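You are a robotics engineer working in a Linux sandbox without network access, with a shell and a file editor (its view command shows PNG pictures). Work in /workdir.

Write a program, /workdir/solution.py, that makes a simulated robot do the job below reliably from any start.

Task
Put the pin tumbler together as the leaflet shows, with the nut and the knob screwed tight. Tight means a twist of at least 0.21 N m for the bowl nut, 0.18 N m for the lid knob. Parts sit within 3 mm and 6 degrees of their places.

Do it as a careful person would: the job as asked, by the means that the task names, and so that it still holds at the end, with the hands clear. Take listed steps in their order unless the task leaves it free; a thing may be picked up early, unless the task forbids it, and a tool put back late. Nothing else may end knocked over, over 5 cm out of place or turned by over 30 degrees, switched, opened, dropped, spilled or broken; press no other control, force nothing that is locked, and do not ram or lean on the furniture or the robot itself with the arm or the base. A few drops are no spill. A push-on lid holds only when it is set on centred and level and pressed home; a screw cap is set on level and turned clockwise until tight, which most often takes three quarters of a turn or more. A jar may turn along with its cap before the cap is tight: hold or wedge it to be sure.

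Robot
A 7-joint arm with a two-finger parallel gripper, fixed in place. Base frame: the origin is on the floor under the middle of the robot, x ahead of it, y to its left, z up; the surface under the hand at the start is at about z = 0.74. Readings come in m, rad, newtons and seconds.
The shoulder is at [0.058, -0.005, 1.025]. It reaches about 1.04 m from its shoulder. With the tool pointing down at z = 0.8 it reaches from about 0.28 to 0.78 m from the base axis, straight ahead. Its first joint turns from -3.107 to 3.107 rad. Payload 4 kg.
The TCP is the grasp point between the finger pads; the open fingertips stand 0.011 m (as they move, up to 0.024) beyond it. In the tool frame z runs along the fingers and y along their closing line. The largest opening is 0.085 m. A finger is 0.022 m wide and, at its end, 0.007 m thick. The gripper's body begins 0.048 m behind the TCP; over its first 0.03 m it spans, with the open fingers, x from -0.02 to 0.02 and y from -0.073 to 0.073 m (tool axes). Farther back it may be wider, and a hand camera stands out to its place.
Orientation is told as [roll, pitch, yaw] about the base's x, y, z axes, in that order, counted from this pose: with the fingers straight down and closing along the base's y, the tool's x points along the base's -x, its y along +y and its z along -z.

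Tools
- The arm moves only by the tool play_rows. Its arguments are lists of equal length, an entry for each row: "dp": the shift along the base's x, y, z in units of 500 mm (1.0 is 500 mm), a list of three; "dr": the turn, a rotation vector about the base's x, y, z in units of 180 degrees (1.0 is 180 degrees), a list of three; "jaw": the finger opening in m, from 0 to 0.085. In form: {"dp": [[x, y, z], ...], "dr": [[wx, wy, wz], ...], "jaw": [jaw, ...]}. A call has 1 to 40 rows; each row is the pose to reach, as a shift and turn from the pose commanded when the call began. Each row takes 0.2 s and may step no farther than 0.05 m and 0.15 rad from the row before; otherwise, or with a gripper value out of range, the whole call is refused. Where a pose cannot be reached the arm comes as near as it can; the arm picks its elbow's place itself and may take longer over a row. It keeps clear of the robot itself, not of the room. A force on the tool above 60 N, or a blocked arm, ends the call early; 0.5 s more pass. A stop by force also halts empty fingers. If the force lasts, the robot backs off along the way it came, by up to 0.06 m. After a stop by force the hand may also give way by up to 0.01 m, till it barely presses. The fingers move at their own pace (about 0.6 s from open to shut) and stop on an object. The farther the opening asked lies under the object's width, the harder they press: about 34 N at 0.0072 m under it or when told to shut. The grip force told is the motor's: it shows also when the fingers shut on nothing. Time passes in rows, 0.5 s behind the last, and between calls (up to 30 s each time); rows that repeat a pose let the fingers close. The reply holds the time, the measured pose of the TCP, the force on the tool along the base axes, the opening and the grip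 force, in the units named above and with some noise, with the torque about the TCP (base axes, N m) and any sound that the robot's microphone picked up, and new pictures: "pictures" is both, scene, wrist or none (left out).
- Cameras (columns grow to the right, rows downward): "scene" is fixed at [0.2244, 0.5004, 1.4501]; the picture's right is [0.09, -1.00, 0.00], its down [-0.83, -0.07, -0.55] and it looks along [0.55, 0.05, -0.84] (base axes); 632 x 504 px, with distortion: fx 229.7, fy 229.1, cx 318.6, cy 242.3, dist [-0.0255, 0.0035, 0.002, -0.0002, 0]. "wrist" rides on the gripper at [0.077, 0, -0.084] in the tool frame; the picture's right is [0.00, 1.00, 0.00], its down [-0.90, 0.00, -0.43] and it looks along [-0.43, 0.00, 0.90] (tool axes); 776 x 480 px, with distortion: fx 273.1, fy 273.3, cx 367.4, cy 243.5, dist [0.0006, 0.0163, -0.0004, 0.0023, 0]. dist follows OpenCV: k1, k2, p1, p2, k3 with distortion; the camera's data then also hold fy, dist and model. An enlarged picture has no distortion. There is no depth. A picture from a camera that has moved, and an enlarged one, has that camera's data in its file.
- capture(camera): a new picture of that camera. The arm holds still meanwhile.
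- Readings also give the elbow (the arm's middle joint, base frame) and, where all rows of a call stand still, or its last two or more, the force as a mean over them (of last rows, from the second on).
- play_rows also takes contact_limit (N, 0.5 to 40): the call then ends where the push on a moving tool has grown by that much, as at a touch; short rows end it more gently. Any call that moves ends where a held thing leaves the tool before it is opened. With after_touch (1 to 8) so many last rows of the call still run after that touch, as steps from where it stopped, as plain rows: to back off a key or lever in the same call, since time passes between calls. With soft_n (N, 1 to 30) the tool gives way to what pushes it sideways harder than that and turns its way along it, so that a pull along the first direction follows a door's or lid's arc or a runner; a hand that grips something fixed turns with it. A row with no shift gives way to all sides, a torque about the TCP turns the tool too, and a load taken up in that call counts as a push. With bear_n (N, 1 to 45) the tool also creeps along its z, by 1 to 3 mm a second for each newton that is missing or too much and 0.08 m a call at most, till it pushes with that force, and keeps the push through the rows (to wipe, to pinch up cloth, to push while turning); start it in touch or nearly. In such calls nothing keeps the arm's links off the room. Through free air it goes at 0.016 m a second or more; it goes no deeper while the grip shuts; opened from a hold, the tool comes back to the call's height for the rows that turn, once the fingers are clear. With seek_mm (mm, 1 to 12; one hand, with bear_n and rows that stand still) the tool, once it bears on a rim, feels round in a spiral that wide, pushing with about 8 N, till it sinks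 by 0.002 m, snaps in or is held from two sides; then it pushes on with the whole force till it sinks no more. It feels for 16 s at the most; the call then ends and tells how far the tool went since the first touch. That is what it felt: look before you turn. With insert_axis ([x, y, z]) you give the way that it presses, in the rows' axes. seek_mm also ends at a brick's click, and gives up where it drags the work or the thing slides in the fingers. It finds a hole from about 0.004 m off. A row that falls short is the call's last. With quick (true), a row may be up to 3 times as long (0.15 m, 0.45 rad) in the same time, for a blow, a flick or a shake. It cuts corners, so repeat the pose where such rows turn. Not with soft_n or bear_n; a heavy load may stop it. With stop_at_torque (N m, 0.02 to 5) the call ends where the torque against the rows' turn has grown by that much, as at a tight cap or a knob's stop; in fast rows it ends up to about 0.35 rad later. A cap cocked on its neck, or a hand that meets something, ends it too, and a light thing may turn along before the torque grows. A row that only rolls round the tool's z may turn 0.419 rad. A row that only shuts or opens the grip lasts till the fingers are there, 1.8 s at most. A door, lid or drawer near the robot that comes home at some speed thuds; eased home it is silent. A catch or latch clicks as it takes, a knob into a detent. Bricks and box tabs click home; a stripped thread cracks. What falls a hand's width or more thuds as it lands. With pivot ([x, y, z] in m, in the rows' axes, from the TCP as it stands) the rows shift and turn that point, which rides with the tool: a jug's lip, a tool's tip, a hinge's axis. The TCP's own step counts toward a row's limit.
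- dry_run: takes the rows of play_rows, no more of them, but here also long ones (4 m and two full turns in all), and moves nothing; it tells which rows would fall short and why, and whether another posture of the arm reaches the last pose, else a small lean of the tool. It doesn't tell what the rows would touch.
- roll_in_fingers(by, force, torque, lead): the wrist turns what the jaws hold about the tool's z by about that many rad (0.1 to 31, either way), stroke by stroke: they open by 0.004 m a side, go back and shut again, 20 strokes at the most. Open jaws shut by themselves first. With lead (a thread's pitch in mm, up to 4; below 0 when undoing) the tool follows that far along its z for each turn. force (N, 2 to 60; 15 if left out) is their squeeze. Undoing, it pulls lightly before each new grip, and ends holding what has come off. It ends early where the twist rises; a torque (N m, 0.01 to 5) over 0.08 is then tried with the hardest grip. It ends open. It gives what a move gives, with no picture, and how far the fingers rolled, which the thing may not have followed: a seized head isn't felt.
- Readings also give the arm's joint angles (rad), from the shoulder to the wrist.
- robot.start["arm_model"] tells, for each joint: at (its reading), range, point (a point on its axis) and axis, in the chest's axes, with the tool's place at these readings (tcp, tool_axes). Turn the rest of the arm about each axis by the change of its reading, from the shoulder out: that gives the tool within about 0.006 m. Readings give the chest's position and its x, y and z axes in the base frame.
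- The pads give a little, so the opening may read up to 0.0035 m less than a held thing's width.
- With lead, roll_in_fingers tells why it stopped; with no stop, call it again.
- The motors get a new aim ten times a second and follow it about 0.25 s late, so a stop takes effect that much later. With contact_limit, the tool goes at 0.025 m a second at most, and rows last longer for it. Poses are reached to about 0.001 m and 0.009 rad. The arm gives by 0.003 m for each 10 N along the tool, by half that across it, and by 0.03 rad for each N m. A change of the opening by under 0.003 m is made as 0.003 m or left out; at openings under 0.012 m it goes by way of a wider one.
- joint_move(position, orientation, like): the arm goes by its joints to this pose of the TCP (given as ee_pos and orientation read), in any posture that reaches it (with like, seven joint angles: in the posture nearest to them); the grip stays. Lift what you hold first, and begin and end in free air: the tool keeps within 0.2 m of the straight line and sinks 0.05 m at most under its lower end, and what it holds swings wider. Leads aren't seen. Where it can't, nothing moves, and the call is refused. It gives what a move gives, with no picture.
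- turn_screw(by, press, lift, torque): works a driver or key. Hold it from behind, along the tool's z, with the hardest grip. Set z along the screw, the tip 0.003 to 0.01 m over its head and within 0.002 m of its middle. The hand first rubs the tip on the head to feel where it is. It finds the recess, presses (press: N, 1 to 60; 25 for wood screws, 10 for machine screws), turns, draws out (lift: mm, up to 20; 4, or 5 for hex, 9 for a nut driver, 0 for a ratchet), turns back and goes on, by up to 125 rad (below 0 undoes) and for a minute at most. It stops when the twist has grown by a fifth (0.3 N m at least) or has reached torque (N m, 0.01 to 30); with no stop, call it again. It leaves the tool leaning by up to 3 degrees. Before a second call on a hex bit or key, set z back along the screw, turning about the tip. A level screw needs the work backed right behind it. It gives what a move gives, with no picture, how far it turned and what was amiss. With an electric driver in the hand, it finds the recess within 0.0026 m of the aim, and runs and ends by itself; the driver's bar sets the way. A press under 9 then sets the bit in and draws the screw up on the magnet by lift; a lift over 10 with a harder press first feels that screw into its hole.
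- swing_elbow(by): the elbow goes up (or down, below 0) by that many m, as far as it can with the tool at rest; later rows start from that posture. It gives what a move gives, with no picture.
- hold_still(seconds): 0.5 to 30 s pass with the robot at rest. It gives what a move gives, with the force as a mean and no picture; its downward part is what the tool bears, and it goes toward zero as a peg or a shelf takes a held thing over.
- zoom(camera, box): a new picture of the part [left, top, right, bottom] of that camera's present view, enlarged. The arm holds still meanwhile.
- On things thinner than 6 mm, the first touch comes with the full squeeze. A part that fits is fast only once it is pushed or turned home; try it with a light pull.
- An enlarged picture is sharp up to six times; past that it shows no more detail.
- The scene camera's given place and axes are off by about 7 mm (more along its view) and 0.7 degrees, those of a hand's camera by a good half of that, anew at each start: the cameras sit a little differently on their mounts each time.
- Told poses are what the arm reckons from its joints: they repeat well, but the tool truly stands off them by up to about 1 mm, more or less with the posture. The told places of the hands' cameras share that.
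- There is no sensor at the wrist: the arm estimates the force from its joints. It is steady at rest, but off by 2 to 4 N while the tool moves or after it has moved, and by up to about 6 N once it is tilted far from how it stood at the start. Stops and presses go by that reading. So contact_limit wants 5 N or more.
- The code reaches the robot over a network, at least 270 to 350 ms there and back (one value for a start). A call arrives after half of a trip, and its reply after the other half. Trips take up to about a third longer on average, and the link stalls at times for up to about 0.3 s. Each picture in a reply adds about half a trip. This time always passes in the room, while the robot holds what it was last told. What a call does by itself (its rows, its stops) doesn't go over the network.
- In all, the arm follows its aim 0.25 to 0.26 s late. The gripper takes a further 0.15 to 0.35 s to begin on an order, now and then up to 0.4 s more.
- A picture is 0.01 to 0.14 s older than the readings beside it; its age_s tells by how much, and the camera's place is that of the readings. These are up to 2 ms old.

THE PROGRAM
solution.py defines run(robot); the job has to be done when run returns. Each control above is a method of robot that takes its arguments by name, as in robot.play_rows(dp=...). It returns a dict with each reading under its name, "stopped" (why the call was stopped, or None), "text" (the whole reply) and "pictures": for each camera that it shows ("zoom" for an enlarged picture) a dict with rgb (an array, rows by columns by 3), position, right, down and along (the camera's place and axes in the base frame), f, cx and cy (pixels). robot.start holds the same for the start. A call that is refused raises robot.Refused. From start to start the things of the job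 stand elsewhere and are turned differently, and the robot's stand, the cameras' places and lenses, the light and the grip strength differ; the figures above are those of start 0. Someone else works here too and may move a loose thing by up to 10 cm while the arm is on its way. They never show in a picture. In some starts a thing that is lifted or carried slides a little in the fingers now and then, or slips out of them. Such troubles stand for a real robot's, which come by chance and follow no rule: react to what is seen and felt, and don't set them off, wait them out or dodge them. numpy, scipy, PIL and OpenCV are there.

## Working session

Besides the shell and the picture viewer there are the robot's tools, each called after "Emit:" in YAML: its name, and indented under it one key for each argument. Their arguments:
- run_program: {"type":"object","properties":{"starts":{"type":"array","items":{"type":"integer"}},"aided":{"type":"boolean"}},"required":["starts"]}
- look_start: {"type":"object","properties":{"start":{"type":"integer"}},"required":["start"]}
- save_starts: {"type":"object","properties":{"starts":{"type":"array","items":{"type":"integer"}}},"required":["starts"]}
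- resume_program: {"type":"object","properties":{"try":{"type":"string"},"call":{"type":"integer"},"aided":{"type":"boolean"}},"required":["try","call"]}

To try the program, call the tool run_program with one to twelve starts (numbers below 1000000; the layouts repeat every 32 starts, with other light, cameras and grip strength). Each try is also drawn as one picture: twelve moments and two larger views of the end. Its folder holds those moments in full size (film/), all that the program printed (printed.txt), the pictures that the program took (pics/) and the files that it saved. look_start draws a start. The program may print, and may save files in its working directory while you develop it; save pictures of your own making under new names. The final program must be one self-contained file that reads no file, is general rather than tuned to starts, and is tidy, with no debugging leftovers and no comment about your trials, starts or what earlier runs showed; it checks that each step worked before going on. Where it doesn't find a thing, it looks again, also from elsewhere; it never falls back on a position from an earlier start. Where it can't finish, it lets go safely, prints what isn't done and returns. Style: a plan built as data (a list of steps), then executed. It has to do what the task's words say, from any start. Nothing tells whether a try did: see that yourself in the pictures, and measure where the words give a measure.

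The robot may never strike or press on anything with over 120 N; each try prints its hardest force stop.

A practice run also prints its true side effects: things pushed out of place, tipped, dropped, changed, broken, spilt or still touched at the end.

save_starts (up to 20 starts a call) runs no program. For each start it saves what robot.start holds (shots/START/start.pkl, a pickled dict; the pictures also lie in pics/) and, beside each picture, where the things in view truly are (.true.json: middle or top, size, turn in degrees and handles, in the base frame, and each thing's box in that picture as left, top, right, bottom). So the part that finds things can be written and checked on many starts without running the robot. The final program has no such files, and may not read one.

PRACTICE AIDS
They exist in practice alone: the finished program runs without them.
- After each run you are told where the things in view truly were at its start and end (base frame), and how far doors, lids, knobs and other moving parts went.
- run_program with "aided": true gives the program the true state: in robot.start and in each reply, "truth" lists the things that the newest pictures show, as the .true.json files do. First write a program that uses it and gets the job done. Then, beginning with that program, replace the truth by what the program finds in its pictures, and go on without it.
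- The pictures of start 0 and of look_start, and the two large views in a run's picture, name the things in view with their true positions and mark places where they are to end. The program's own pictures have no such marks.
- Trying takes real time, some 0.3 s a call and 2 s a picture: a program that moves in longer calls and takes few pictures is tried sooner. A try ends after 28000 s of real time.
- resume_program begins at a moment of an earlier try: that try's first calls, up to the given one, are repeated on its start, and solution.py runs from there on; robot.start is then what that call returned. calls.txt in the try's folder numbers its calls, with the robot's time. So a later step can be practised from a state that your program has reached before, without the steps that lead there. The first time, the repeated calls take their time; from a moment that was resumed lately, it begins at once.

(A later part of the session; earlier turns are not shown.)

View /workdir/pics/a.png

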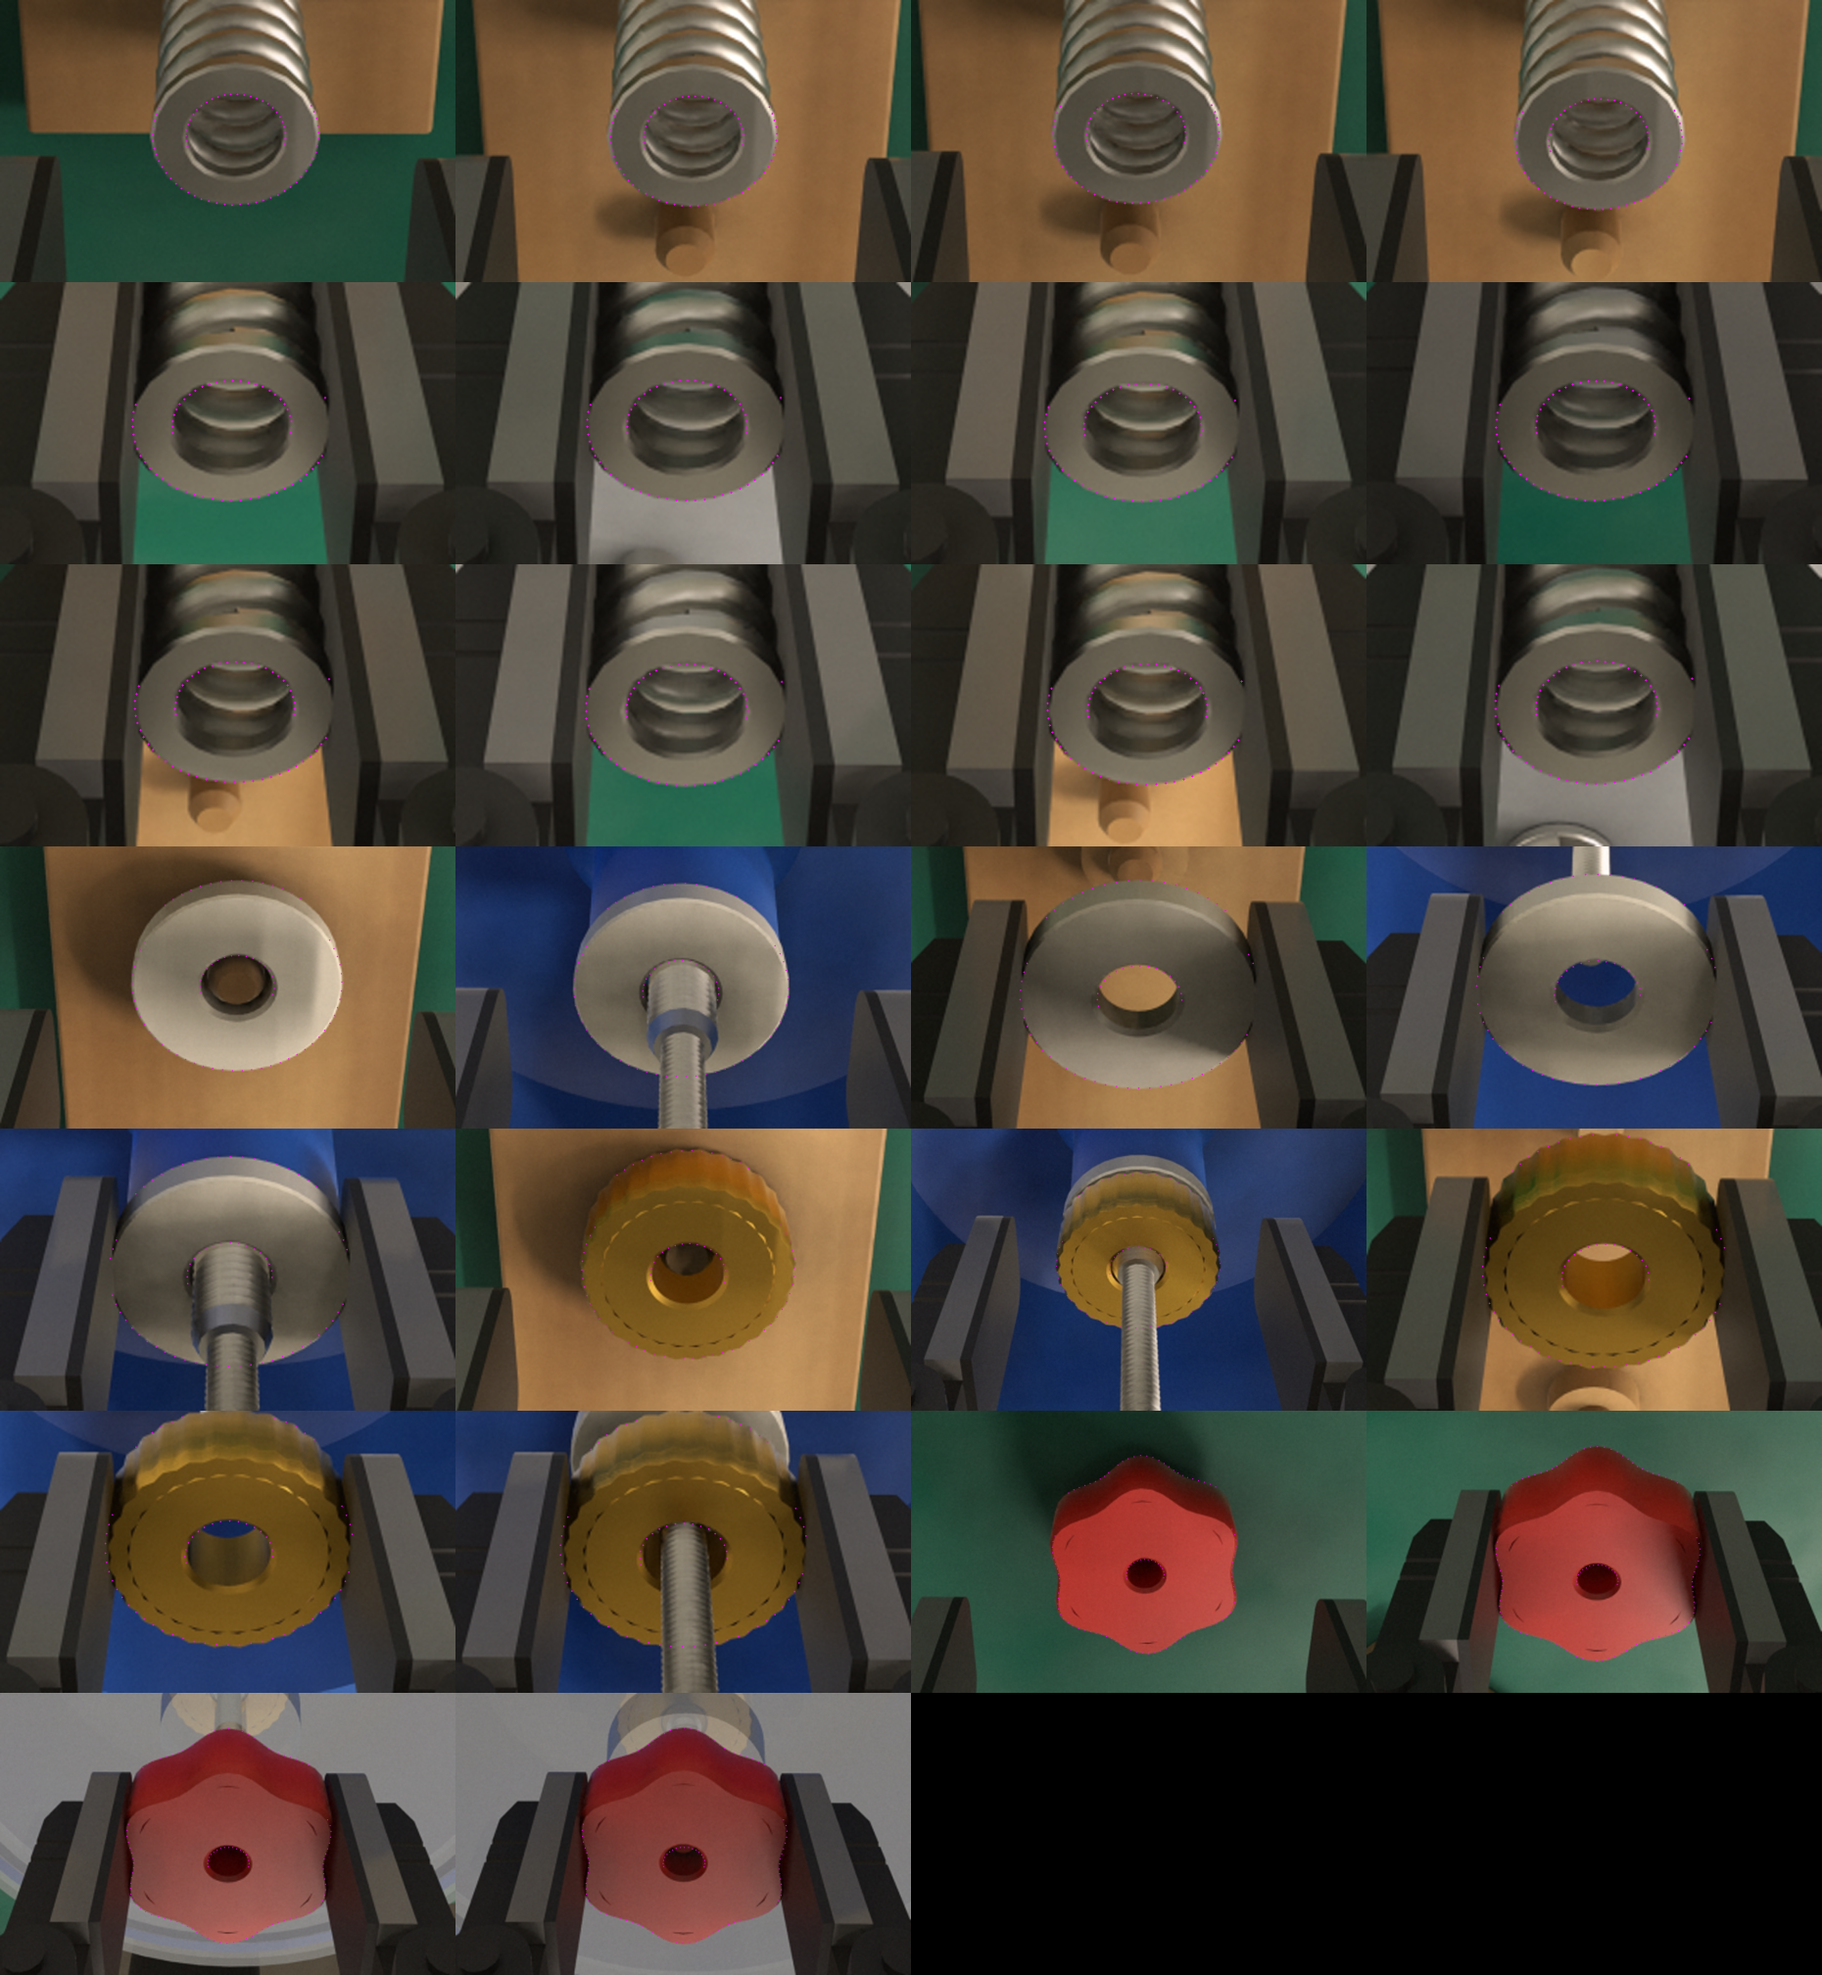

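```bash
cd /workdir && ls -la . src dev && cat src/10_head.py src/20_arm.py
```

```text
.:
total 60
drwxr-xr-x  8 agent agent  4096 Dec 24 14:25 .
drwxr-xr-x 22 root  root   4096 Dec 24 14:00 ..
drwxr-xr-x  2 agent agent  4096 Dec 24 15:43 dev
drwxr-xr-x  2 agent agent  4096 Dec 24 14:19 pics
drwxr-xr-x 25 agent agent  4096 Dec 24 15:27 runs
drwxr-xr-x 18 agent agent  4096 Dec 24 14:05 shots
-rw-r--r--  1 agent agent 24960 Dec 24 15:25 solution.py
drwxr-xr-x  2 agent agent  4096 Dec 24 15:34 src
drwxr-xr-x  3 agent agent  4096 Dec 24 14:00 start0

dev:
total 104
drwxr-xr-x 2 agent agent 4096 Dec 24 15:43 .
drwxr-xr-x 8 agent agent 4096 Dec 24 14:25 ..
-rw-r--r-- 1 agent agent  192 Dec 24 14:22 cal0.npy
-rw-r--r-- 1 agent agent 1209 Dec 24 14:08 e1.py
-rw-r--r-- 1 agent agent 1521 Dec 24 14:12 e2.py
-rw-r--r-- 1 agent agent 3230 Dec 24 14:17 fit0.py
-rw-r--r-- 1 agent agent  621 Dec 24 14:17 g1.py
-rw-r--r-- 1 agent agent 1486 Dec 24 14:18 g2.py
-rw-r--r-- 1 agent agent 2103 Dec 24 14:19 g3.py
-rw-r--r-- 1 agent agent 1751 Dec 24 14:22 g4.py
-rw-r--r-- 1 agent agent 1092 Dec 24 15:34 h1.py
-rw-r--r-- 1 agent agent 1602 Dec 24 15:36 h2.py
-rw-r--r-- 1 agent agent 1647 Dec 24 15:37 h3.py
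-rw-r--r-- 1 agent agent 2789 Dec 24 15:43 h4.py
-rw-r--r-- 1 agent agent 2595 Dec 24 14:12 lib0.py
-rw-r--r-- 1 agent agent  472 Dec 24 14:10 meas.py
-rw-r--r-- 1 agent agent  528 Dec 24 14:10 mont.py
-rw-r--r-- 1 agent agent 4307 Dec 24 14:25 x1.py
-rw-r--r-- 1 agent agent 2162 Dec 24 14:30 x2.py
-rw-r--r-- 1 agent agent 1637 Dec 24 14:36 x3.py
-rw-r--r-- 1 agent agent 2792 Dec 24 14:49 x4.py
-rw-r--r-- 1 agent agent 1085 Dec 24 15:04 x5.py
-rw-r--r-- 1 agent agent  929 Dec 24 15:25 x6.py
-rw-r--r-- 1 agent agent  232 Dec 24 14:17 x_deck.npy
-rw-r--r-- 1 agent agent 3028 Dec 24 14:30 xc.py

src:
total 44
drwxr-xr-x 2 agent agent  4096 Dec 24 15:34 .
drwxr-xr-x 8 agent agent  4096 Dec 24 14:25 ..
-rw-r--r-- 1 agent agent  2616 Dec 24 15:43 10_head.py
-rw-r--r-- 1 agent agent  5687 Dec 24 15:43 20_arm.py
-rw-r--r-- 1 agent agent 10491 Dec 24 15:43 30_see.py
-rw-r--r-- 1 agent agent  3084 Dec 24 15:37 35_spot.py
-rw-r--r-- 1 agent agent  7769 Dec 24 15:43 40_parts.py
"""Puts the pin tumbler together: springs, deck, bowl, washer, nut, lid and knob.

The hand camera is calibrated on the tumbler's base. Every part is then located by fitting
its outline to pictures: where it stands, how it sits in the fingers and how it came to rest.
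Poses are 4 x 4 matrices; a part's origin is the middle of its underside, with z up.
"""
from dataclasses import dataclass, field
from itertools import product

import cv2
import numpy as np
from scipy.ndimage import map_coordinates
from scipy.spatial.transform import Rotation

MM = 0.001
TABLE = 0.74
UP = np.array([0.0, 0.0, 1.0])
FINGERS_DOWN = np.diag([-1.0, 1.0, -1.0])
FULLY_OPEN = 0.085


class Trouble(Exception):
    """Something did not work out, so that the step has to be tried again."""


# ---------------------------------------------------------------- poses

def turn(vector):
    return Rotation.from_rotvec(vector).as_matrix()


def turn_vector(matrix):
    return Rotation.from_matrix(matrix).as_rotvec()


def pose_at(position, rotation=None):
    pose = np.eye(4)
    pose[:3, 3] = position
    if rotation is not None:
        pose[:3, :3] = rotation
    return pose


def upright(x, y, z, yaw=0.0):
    return pose_at([x, y, z], turn(UP * yaw))


def shifted(pose, shift):
    return pose_at(pose[:3, 3] + shift, pose[:3, :3])


def spun(pose, angle):
    """The pose turned about its own z."""
    return pose @ upright(0, 0, 0, angle)


def nudge(six):
    """The pose of a shift (first three numbers) and a turn (last three)."""
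    return pose_at(six[:3], turn(six[3:]))


def step_between(start, goal):
    """The shift and the turn, along the base's axes, that lead from one pose to the other."""
    return goal[:3, 3] - start[:3, 3], turn_vector(goal[:3, :3] @ start[:3, :3].T)


def stepped(pose, shift, twist):
    return pose_at(pose[:3, 3] + shift, turn(twist) @ pose[:3, :3])


def carry(pose, points):
    return np.asarray(points) @ pose[:3, :3].T + pose[:3, 3]


def level(angle):
    """The level unit vector at this angle from the base's x."""
    return np.stack([np.cos(angle), np.sin(angle), np.zeros_like(angle)], axis=-1)


def wrap(angle, period=2 * np.pi):
    return (angle + period / 2) % period - period / 2


def yaw_of(pose):
    return np.arctan2(pose[1, 0] - pose[0, 1], pose[0, 0] + pose[1, 1])


def tilt_of(pose):
    return np.arccos(np.clip(pose[2, 2], -1, 1))


def apart(a, b):
    """The level distance between two points."""
    return np.hypot(a[0] - b[0], a[1] - b[1])


def unit(vectors):
    return vectors / np.maximum(np.linalg.norm(vectors, axis=-1, keepdims=True), 1e-12)


# ---------------------------------------------------------------- the arm

SHOULDER = np.array([0.06, 0.0, 1.025])
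WRIST_TO_TCP = 0.3095
STRETCH = 0.728
PALM = -0.048


def fingertip(opening):
    """How far the fingertips stand beyond the TCP at this opening."""
    return np.interp(opening, [0, 0.02, 0.035, 0.05, 0.065, 0.085],
                     np.array([24.2, 23.8, 22.6, 20.5, 17.3, 11.0]) * MM)


def bearing(point):
    """The direction in which a point lies, seen from the shoulder."""
    return np.arctan2(point[1] - SHOULDER[1], point[0] - SHOULDER[0])


def hand(heading, lean=0.0, toward=0.0):
    """The tool's rotation with its camera side at `heading` and its tip leaning `toward`."""
    return turn(level(toward - np.pi / 2) * lean) @ turn(UP * (heading + np.pi)) @ FINGERS_DOWN


def swing_and_heading(pose):
    """Splits the tool's rotation into a lean and a heading within the wrist's one turn."""
    axis = np.cross(-UP, pose[:3, 2])
    swing = unit(axis) * np.arccos(np.clip(-pose[2, 2], -1, 1))
    side = turn(-swing) @ pose[:3, 0]
    outward = bearing(pose[:3, 3])
    return swing, outward + wrap(np.arctan2(side[1], side[0]) - outward)


def wrist_twist(pose):
    return swing_and_heading(pose)[1] - bearing(pose[:3, 3])


def in_reach(pose, spare=0.0):
    wrist = pose[:3, 3] - WRIST_TO_TCP * pose[:3, 2]
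    return np.linalg.norm(wrist - SHOULDER) <= STRETCH - spare


def reaching(pose):
    """The pose, leaning outward about the TCP as far as it takes to reach it."""
    for lean in np.arange(0, 0.6, 0.02):
        leaning = stepped(pose, 0, level(bearing(pose[:3, 3]) - np.pi / 2) * lean)
        if in_reach(leaning):
            break
    return leaning


class Arm:
    """Moves the tool. `pose` is what the readings tell, `aim` what the rows have asked for."""

    def __init__(self, robot):
        self.robot = robot
        self.jaw = FULLY_OPEN
        self.note(robot.start)

    def note(self, reply, aim=None):
        self.reply = reply
        rotation = Rotation.from_euler("xyz", reply["orientation"]).as_matrix() @ FINGERS_DOWN
        self.pose = pose_at(reply["ee_pos"], rotation)
        self.opening = reply["opening"]
        self.aim = self.pose
        if aim is not None and not reply["stopped"]:
            shift, twist = step_between(aim, self.pose)
            if np.linalg.norm(shift) < 2 * MM and np.linalg.norm(twist) < 0.02:
                self.aim = stepped(aim, 0.3 * shift, 0.3 * twist)
        return reply

    @property
    def position(self):
        return self.pose[:3, 3].copy()

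    def play(self, shifts, turns=None, **options):
        """Plays rows given in metres and radians."""
        shifts = np.array(shifts, float)
        turns = np.zeros_like(shifts) if turns is None else np.array(turns, float)
        reply = self.robot.play_rows(dp=(shifts / 0.5).tolist(), dr=(turns / np.pi).tolist(),
                                     jaw=[float(self.jaw)] * len(shifts), **options)
        return self.note(reply, stepped(self.aim, shifts[-1], turns[-1]))

    def follow(self, *goals, pace=1.0, **options):
        """Goes through these poses on straight lines, starting and ending gently."""
        keys = np.array([[*pose[:3, 3], *swing, heading] for pose in (self.aim, *goals)
                         for swing, heading in [swing_and_heading(pose)]])
        legs = np.diff(keys, axis=0)
        turning = np.linalg.norm(legs[:, 3:6], axis=1) + abs(legs[:, 6])
        effort = np.maximum(np.linalg.norm(legs[:, :3], axis=1) / 0.042, turning / 0.135) / pace
        marks = np.concatenate([[0], np.cumsum(effort + 1e-6)])
        count = int(np.ceil(marks[-1])) + (2 if marks[-1] > 0.3 else 0)
        speed = np.minimum(1, np.minimum(np.arange(count, 0, -1), np.arange(1, count + 1)) / 3)
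        along = np.cumsum(speed) / speed.sum() * marks[-1]
        rows = np.array([np.interp(along, marks, column) for column in keys.T]).T
        poses = [pose_at(row[:3], turn(row[3:6]) @ hand(row[6])) for row in rows]
        while poses:
            steps = [step_between(self.aim, pose) for pose in poses[:40]]
            wide = [i for i, (_, twist) in enumerate(steps) if np.linalg.norm(twist) > 2.9]
            steps = steps[:wide[0]] if wide else steps
            if self.play(*zip(*steps), **options)["stopped"]:
                break
            poses = poses[len(steps):]
        return self.reply

    def settle(self, goal, point=(0, 0, 0), within=0.3 * MM):
        """Trims away what the servos leave of the way of a point that rides with the tool."""
        for _ in range(4):
            miss = carry(goal, point) - carry(self.pose, point)
            if np.linalg.norm(miss * [1, 1, 0.4]) < within:
                return
            self.play([0.8 * miss])

    def set_jaw(self, jaw):
        self.jaw = jaw
        return self.play([[0, 0, 0]] * 2)

    def slide(self, shift, step=0.01, **options):
        """Shifts the tool straight, without turning it."""
        shift = np.asarray(shift, float)
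        count = int(np.clip(np.ceil(np.linalg.norm(shift) / step), 1, 40))
        return self.play(np.outer(np.arange(1, count + 1) / count, shift), **options)

    def unfold(self, goal):
        """Goes by the joints into the elbow-up posture with the wrist in mid-range."""
        like = [bearing(goal[:3, 3]), 0.5, 0.0, 1.2, 0.0, 1.4, wrist_twist(goal)]
        angles = Rotation.from_matrix(goal[:3, :3] @ FINGERS_DOWN).as_euler("xyz")
        self.note(self.robot.joint_move(position=goal[:3, 3].tolist(),
                                        orientation=angles.tolist(),
                                        like=[float(angle) for angle in like]))
```

```bash
cd /workdir && cat src/30_see.py src/35_spot.py
```

```text
# ---------------------------------------------------------------- pictures

FAINTEST_EDGE = 1.5


class View:
    """A picture of the hand camera, with the camera's and the tool's pose."""

    def __init__(self, picture, mount, correction, opening):
        self.rgb = np.asarray(picture["rgb"])
        self.size = np.array(self.rgb.shape[1::-1])
        self.focal = np.array([picture["f"], picture.get("fy", picture["f"])])
        self.centre = np.array([picture["cx"], picture["cy"]])
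        self.dist = picture.get("dist")
        self.told = told_pose(picture)
        self.tool = self.told @ np.linalg.inv(mount)
        self.pose = self.told @ correction
        self.opening = opening
        self.smooth = cv2.GaussianBlur(self.rgb.astype(np.float32), (0, 0), 1.0)

    @property
    def position(self):
        return self.pose[:3, 3]

    def project(self, points, pose=None):
        pose = self.pose if pose is None else pose
        local = (points - pose[:3, 3]) @ pose[:3, :3]
        flat = np.clip(local[..., :2] / np.maximum(local[..., 2:], 1e-3), -3, 3)
        if self.dist is not None:
            k1, k2, p1, p2, k3 = self.dist
            x, y = flat[..., 0], flat[..., 1]
            r2 = x * x + y * y
            gain = 1 + r2 * (k1 + r2 * (k2 + r2 * k3))
            flat = np.stack([x * gain + 2 * p1 * x * y + p2 * (r2 + 2 * x * x),
                             y * gain + p1 * (r2 + 2 * y * y) + 2 * p2 * x * y], axis=-1)
        return flat * self.focal + self.centre

    def shows(self, points):
        """Which of these points are inside the picture and not behind the gripper."""
        pixels = self.project(points)
        seen = np.all((pixels > 3) & (pixels < self.size - 4), axis=-1)
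        to_tool = np.linalg.inv(self.tool)
        eye = carry(to_tool, self.position)
        rays = carry(to_tool, points) - eye + 1e-9
        for low, high in gripper_boxes(self.opening):
            a, b = (low - eye) / rays, (high - eye) / rays
            enter, leave = np.minimum(a, b).max(axis=-1), np.maximum(a, b).min(axis=-1)
            seen &= (enter > leave) | (enter > 1)
        return seen

    def edges_across(self, pixels, normals, reach):
        """The offset along each normal of the best colour edge, and whether there is one."""
        steps = np.arange(-reach - 1, reach + 1.01, 0.5)
        along = normals[:, ::-1] * [1, -1]
        profile = 0
        for side in (-1.5, 0, 1.5):
            spots = (pixels + side * along)[:, None] + normals[:, None] * steps[:, None]
            profile += np.stack([map_coordinates(self.smooth[..., c], spots.T[::-1], order=1,
                                                 mode="nearest").T for c in range(3)], -1) / 3
        slope = np.linalg.norm(profile[:, 2:] - profile[:, :-2], axis=-1)
        steps = steps[1:-1]
        before, here, after = slope[:, :-2], slope[:, 1:-1], slope[:, 2:]
        peaks = np.where((here >= before) & (here >= after), here, 0)
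        best = np.argmax(peaks * np.exp(-(steps[1:-1] / reach) ** 2), axis=1)
        a, b, c = (values[np.arange(len(best)), best] for values in (before, peaks, after))
        offset = steps[1:-1][best] + 0.25 * (a - c) / np.minimum(a - 2 * b + c, -1e-3)
        return offset, b > FAINTEST_EDGE

    def edge_field(self, blur):
        """Per pixel, the strength of the colour edge (0 to 1) with twice its direction."""
        image = cv2.GaussianBlur(self.smooth, (0, 0), blur)
        gx, gy = (cv2.Sobel(image, cv2.CV_32F, *order) * blur / 8 for order in ((1, 0), (0, 1)))
        doubled = np.stack([(gx * gx - gy * gy).sum(-1), 2 * (gx * gy).sum(-1)], axis=-1)
        strength = np.sqrt(np.linalg.norm(doubled, axis=-1, keepdims=True))
        return unit(doubled) * strength / (strength + 3 * FAINTEST_EDGE)


def told_pose(picture):
    axes = np.column_stack([picture["right"], picture["down"], picture["along"]])
    return pose_at(picture["position"], Rotation.from_matrix(axes).as_matrix())


def gripper_boxes(opening):
    """Boxes in the tool frame, as (low, high) corners, round the fingers, links and palm."""
    tip, gap = fingertip(opening), opening / 2 - 0.5 * MM
    boxes = [([-0.012, gap, -0.03], [0.012, gap + 0.010, tip + MM]),
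             ([-0.015, gap, -0.03], [0.015, gap + 0.018, tip - 0.018]),
             ([-0.021, gap + 0.004, -0.09], [0.021, gap + 0.036, tip - 0.038]),
             ([-0.021, 0.0, -0.09], [0.021, 0.045, PALM])]
    mirror = np.array([1, -1, 1])
    return [(np.array(low) * side, np.array(high) * side)
            for low, high in boxes for side in (1, mirror)]


# ---------------------------------------------------------------- outlines

@dataclass
class Outline:
    """Points on a part's edges. One counts only where its `facing` points at the camera."""
    points: np.ndarray
    tangents: np.ndarray
    facing: np.ndarray

    def __add__(self, other):
        return Outline(np.vstack([self.points, other.points]),
                       np.vstack([self.tangents, other.tangents]),
                       np.vstack([self.facing, other.facing]))

    def moved(self, pose):
        return Outline(carry(pose, self.points), self.tangents @ pose[:3, :3].T,
                       self.facing @ pose[:3, :3].T)

    def seen_in(self, view, pose):
        """The points that this view shows of the part at this pose, their pixels and normals."""
        placed = self.moved(pose)
        toward = (placed.facing * unit(view.position - placed.points)).sum(axis=1)
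        seen = view.shows(placed.points) & ((toward > 0.04) | ~self.facing.any(axis=1))
        pixels = view.project(placed.points[seen])
        along = unit(view.project(placed.points[seen] + 1e-5 * placed.tangents[seen]) - pixels)
        return self.points[seen], pixels, along[:, ::-1] * [1, -1]


def ring(radius, z, count=48, side=0, slope=0.0, lobes=0, swell=0.0):
    """A level ring (mm); with side 1 or -1 only its part near to or far from the camera."""
    angles = np.arange(count) * 2 * np.pi / count

    def curve(at):
        return (level(at) * (radius + swell * np.cos(lobes * at))[:, None] + z * UP) * MM

    tangents = unit(curve(angles + 1e-4) - curve(angles - 1e-4))
    return Outline(curve(angles), tangents, side * np.cross(tangents, UP) + slope * UP)


def frame(length, width, z, count=16):
    """A level rectangle (mm)."""
    corners = np.array([[x * length / 2, y * width / 2, z]
                        for x, y in ((1, 1), (-1, 1), (-1, -1), (1, -1))]) * MM
    sides = np.roll(corners, -1, axis=0) - corners
    points = (corners + np.linspace(0.1, 0.9, count)[:, None, None] * sides).reshape(-1, 3)
    return Outline(points, np.tile(unit(sides), (count, 1)), np.zeros_like(points))


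def repeated(outline, places):
    copies = [outline.moved(pose_at(place)) for place in places]
    return sum(copies[1:], copies[0])


# ---------------------------------------------------------------- fitting

def grid(step, *spans):
    """Shifts in these steps, as far as each of the spans (vectors) reaches either way."""
    counts = [round(np.linalg.norm(span) / step) for span in spans]
    return np.array([sum(k * step * unit(span) for k, span in zip(ks, spans))
                     for ks in product(*(range(-count, count + 1) for count in counts))])


def best_of(views, outline, poses, shifts, step):
    """Among these poses, with each of the shifts, the one whose outline lies best on edges."""
    scores = np.zeros((len(poses), len(shifts)))
    for view in views:
        distance = np.linalg.norm(carry(poses[0], outline.points.mean(axis=0)) - view.position)
        edges = view.edge_field(max(1.0, 0.6 * step * view.focal[0] / distance))
        for score, pose in zip(scores, poses):
            points, _, normals = outline.seen_in(view, pose)
            doubled = np.stack([normals[:, 0] ** 2 - normals[:, 1] ** 2, 2 * normals.prod(axis=1)], -1)
            pixels = view.project(carry(pose, points) + shifts[:, None])
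            pixels = np.clip(np.rint(pixels), 0, view.size - 1).astype(int)
            agreement = (edges[pixels[..., 1], pixels[..., 0]] * doubled).sum(axis=-1)
            score += np.maximum(agreement, -0.1).sum(axis=1) / max(len(points), 30)
    best_pose, best_shift = np.unravel_index(scores.argmax(), scores.shape)
    return shifted(poses[best_pose], shifts[best_shift])


def fit(views, outline, pose, spread, reaches=(6, 4, 2.5, 2.5), camera_spread=None):
    """Snaps the outline onto the edges in the views.

    `spread` tells how far the pose may be off, along and about its own axes. With
    `camera_spread` the camera's place on its mount is fitted too. Gives the pose, the share
    of the outline that lies on edges, and the camera's correction.
    """
    spread = np.concatenate([spread, np.zeros(6) if camera_spread is None else camera_spread])
    free = np.flatnonzero(spread)
    scaled = np.zeros(len(free))
    starts = [view.pose for view in views]

    def unpack(values):
        full = np.zeros(12)
        full[free] = values * spread[free]
        return pose @ nudge(full[:6]), nudge(full[6:])

    def misses(values):
        placed, correction = unpack(values)
        return np.concatenate([
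            ((view.project(carry(placed, points), start @ correction) - found) * normals).sum(1)
            for view, start, (points, found, normals) in zip(views, starts, matches)])

    for reach in reaches:
        placed, correction = unpack(scaled)
        matches, expected = [], 0
        for view, start in zip(views, starts):
            view.pose = start @ correction
            points, pixels, normals = outline.seen_in(view, placed)
            expected += len(points)
            if len(points) < 12:
                return placed, 0.0, correction
            offset, ok = view.edges_across(pixels, normals, reach)
            matches.append((points[ok], (pixels + normals * offset[:, None])[ok], normals[ok]))
        for _ in range(4):
            miss = misses(scaled)
            slopes = np.column_stack([(misses(scaled + 1e-3 * axis) - miss) / 1e-3
                                      for axis in np.eye(len(free))])
            weights = 1 / (1 + (miss / max(0.7, reach / 4)) ** 2)
            normal = slopes.T @ (slopes * weights[:, None]) + 4 * np.eye(len(free))
            scaled -= np.linalg.solve(normal, slopes.T @ (weights * miss) + 4 * scaled)
    placed, correction = unpack(scaled)
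    return placed, np.sum(abs(misses(scaled)) < 1.2) / expected, correction


# ---------------------------------------------------------------- spotting things on the mat

CELL = 0.003


def ramp(value, low, high):
    return np.clip((value - low) / (high - low), 0, 1)


def colour_shares(rgb):
    """For each colour's name, how much (0 to 1) each pixel has that colour."""
    r, g, b = np.moveaxis(rgb + 4.0, -1, 0)
    blue = ramp(b / g, 1.25, 1.5)
    green = ramp(g / r, 1.22, 1.4) * (1 - blue)
    red = ramp(r / g, 1.5, 1.8)
    return dict(blue=blue, green=green, red=red, plain=np.clip(1 - blue - green - red, 0, 1))


@dataclass
class Patch:
    """How a thing looks from above: a disc, or with a `length` a bar, at some height."""
    colour: str
    width: float
    height: float
    length: float = 0.0

    def stencils(self, yaw):
        """Weights for the cells inside the patch and for those just round it."""
        cells = int(max(self.length, self.width) / CELL * 0.6) + 6
        x, y = np.meshgrid(*[np.arange(-cells, cells + 1) * CELL] * 2)
        along, across = x * np.cos(yaw) + y * np.sin(yaw), y * np.cos(yaw) - x * np.sin(yaw)
        beyond = np.hypot(x, y) - self.width / 2
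        if self.length:
            beyond = np.maximum(abs(along) - self.length / 2, abs(across) - self.width / 2)
        inside, border = (beyond < -MM) & (beyond > -0.02), (beyond > 3 * MM) & (beyond < 0.012)
        return [(mask / mask.sum()).astype(np.float32) for mask in (inside, border)]


def spots(views, patch, count=4):
    """Level poses on the table where the views show this patch with the mat round it."""
    corner = np.mean([view.position for view in views], axis=0) - [0.6, 0.6, 0]
    x, y = np.meshgrid(*[corner[axis] + np.arange(400) * CELL for axis in (0, 1)])
    points = np.stack([x, y, np.full_like(x, TABLE + patch.height)], axis=-1)
    seen, coloured, mat = np.zeros((3, *x.shape), np.float32)
    for view in views:
        shown = view.shows(points)
        pixels = view.project(points).astype(np.float32)
        shares = colour_shares(cv2.remap(view.smooth, pixels, None, cv2.INTER_LINEAR))
        seen += shown
        coloured += shown * shares[patch.colour]
        mat = np.maximum(mat, shown * shares["green"])
    coloured *= (1 - mat) / np.maximum(seen, 1)
    seen = np.minimum(seen, 1)

    def share(layer, stencil):
        return cv2.filter2D(layer, -1, stencil) / np.maximum(cv2.filter2D(seen, -1, stencil), 0.7)

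    yaws = np.arange(0, np.pi, 0.06) if patch.length else [0.0]
    scores = np.array([share(coloured, inside) * share(mat, border)
                       for inside, border in map(patch.stencils, yaws)])
    score = scores.max(axis=0) * (np.hypot(x - SHOULDER[0], y - SHOULDER[1]) < 1.0)
    found, best = [], score.max()
    while len(found) < count and score.max() > max(0.35, 0.55 * best):
        cell = np.unravel_index(score.argmax(), score.shape)
        yaw = yaws[scores[:, cell[0], cell[1]].argmax()]
        found.append(upright(x[cell], y[cell], TABLE, yaw))
        score[np.hypot(x - x[cell], y - y[cell]) < 0.8 * max(patch.width, patch.length)] = 0
    return found
```

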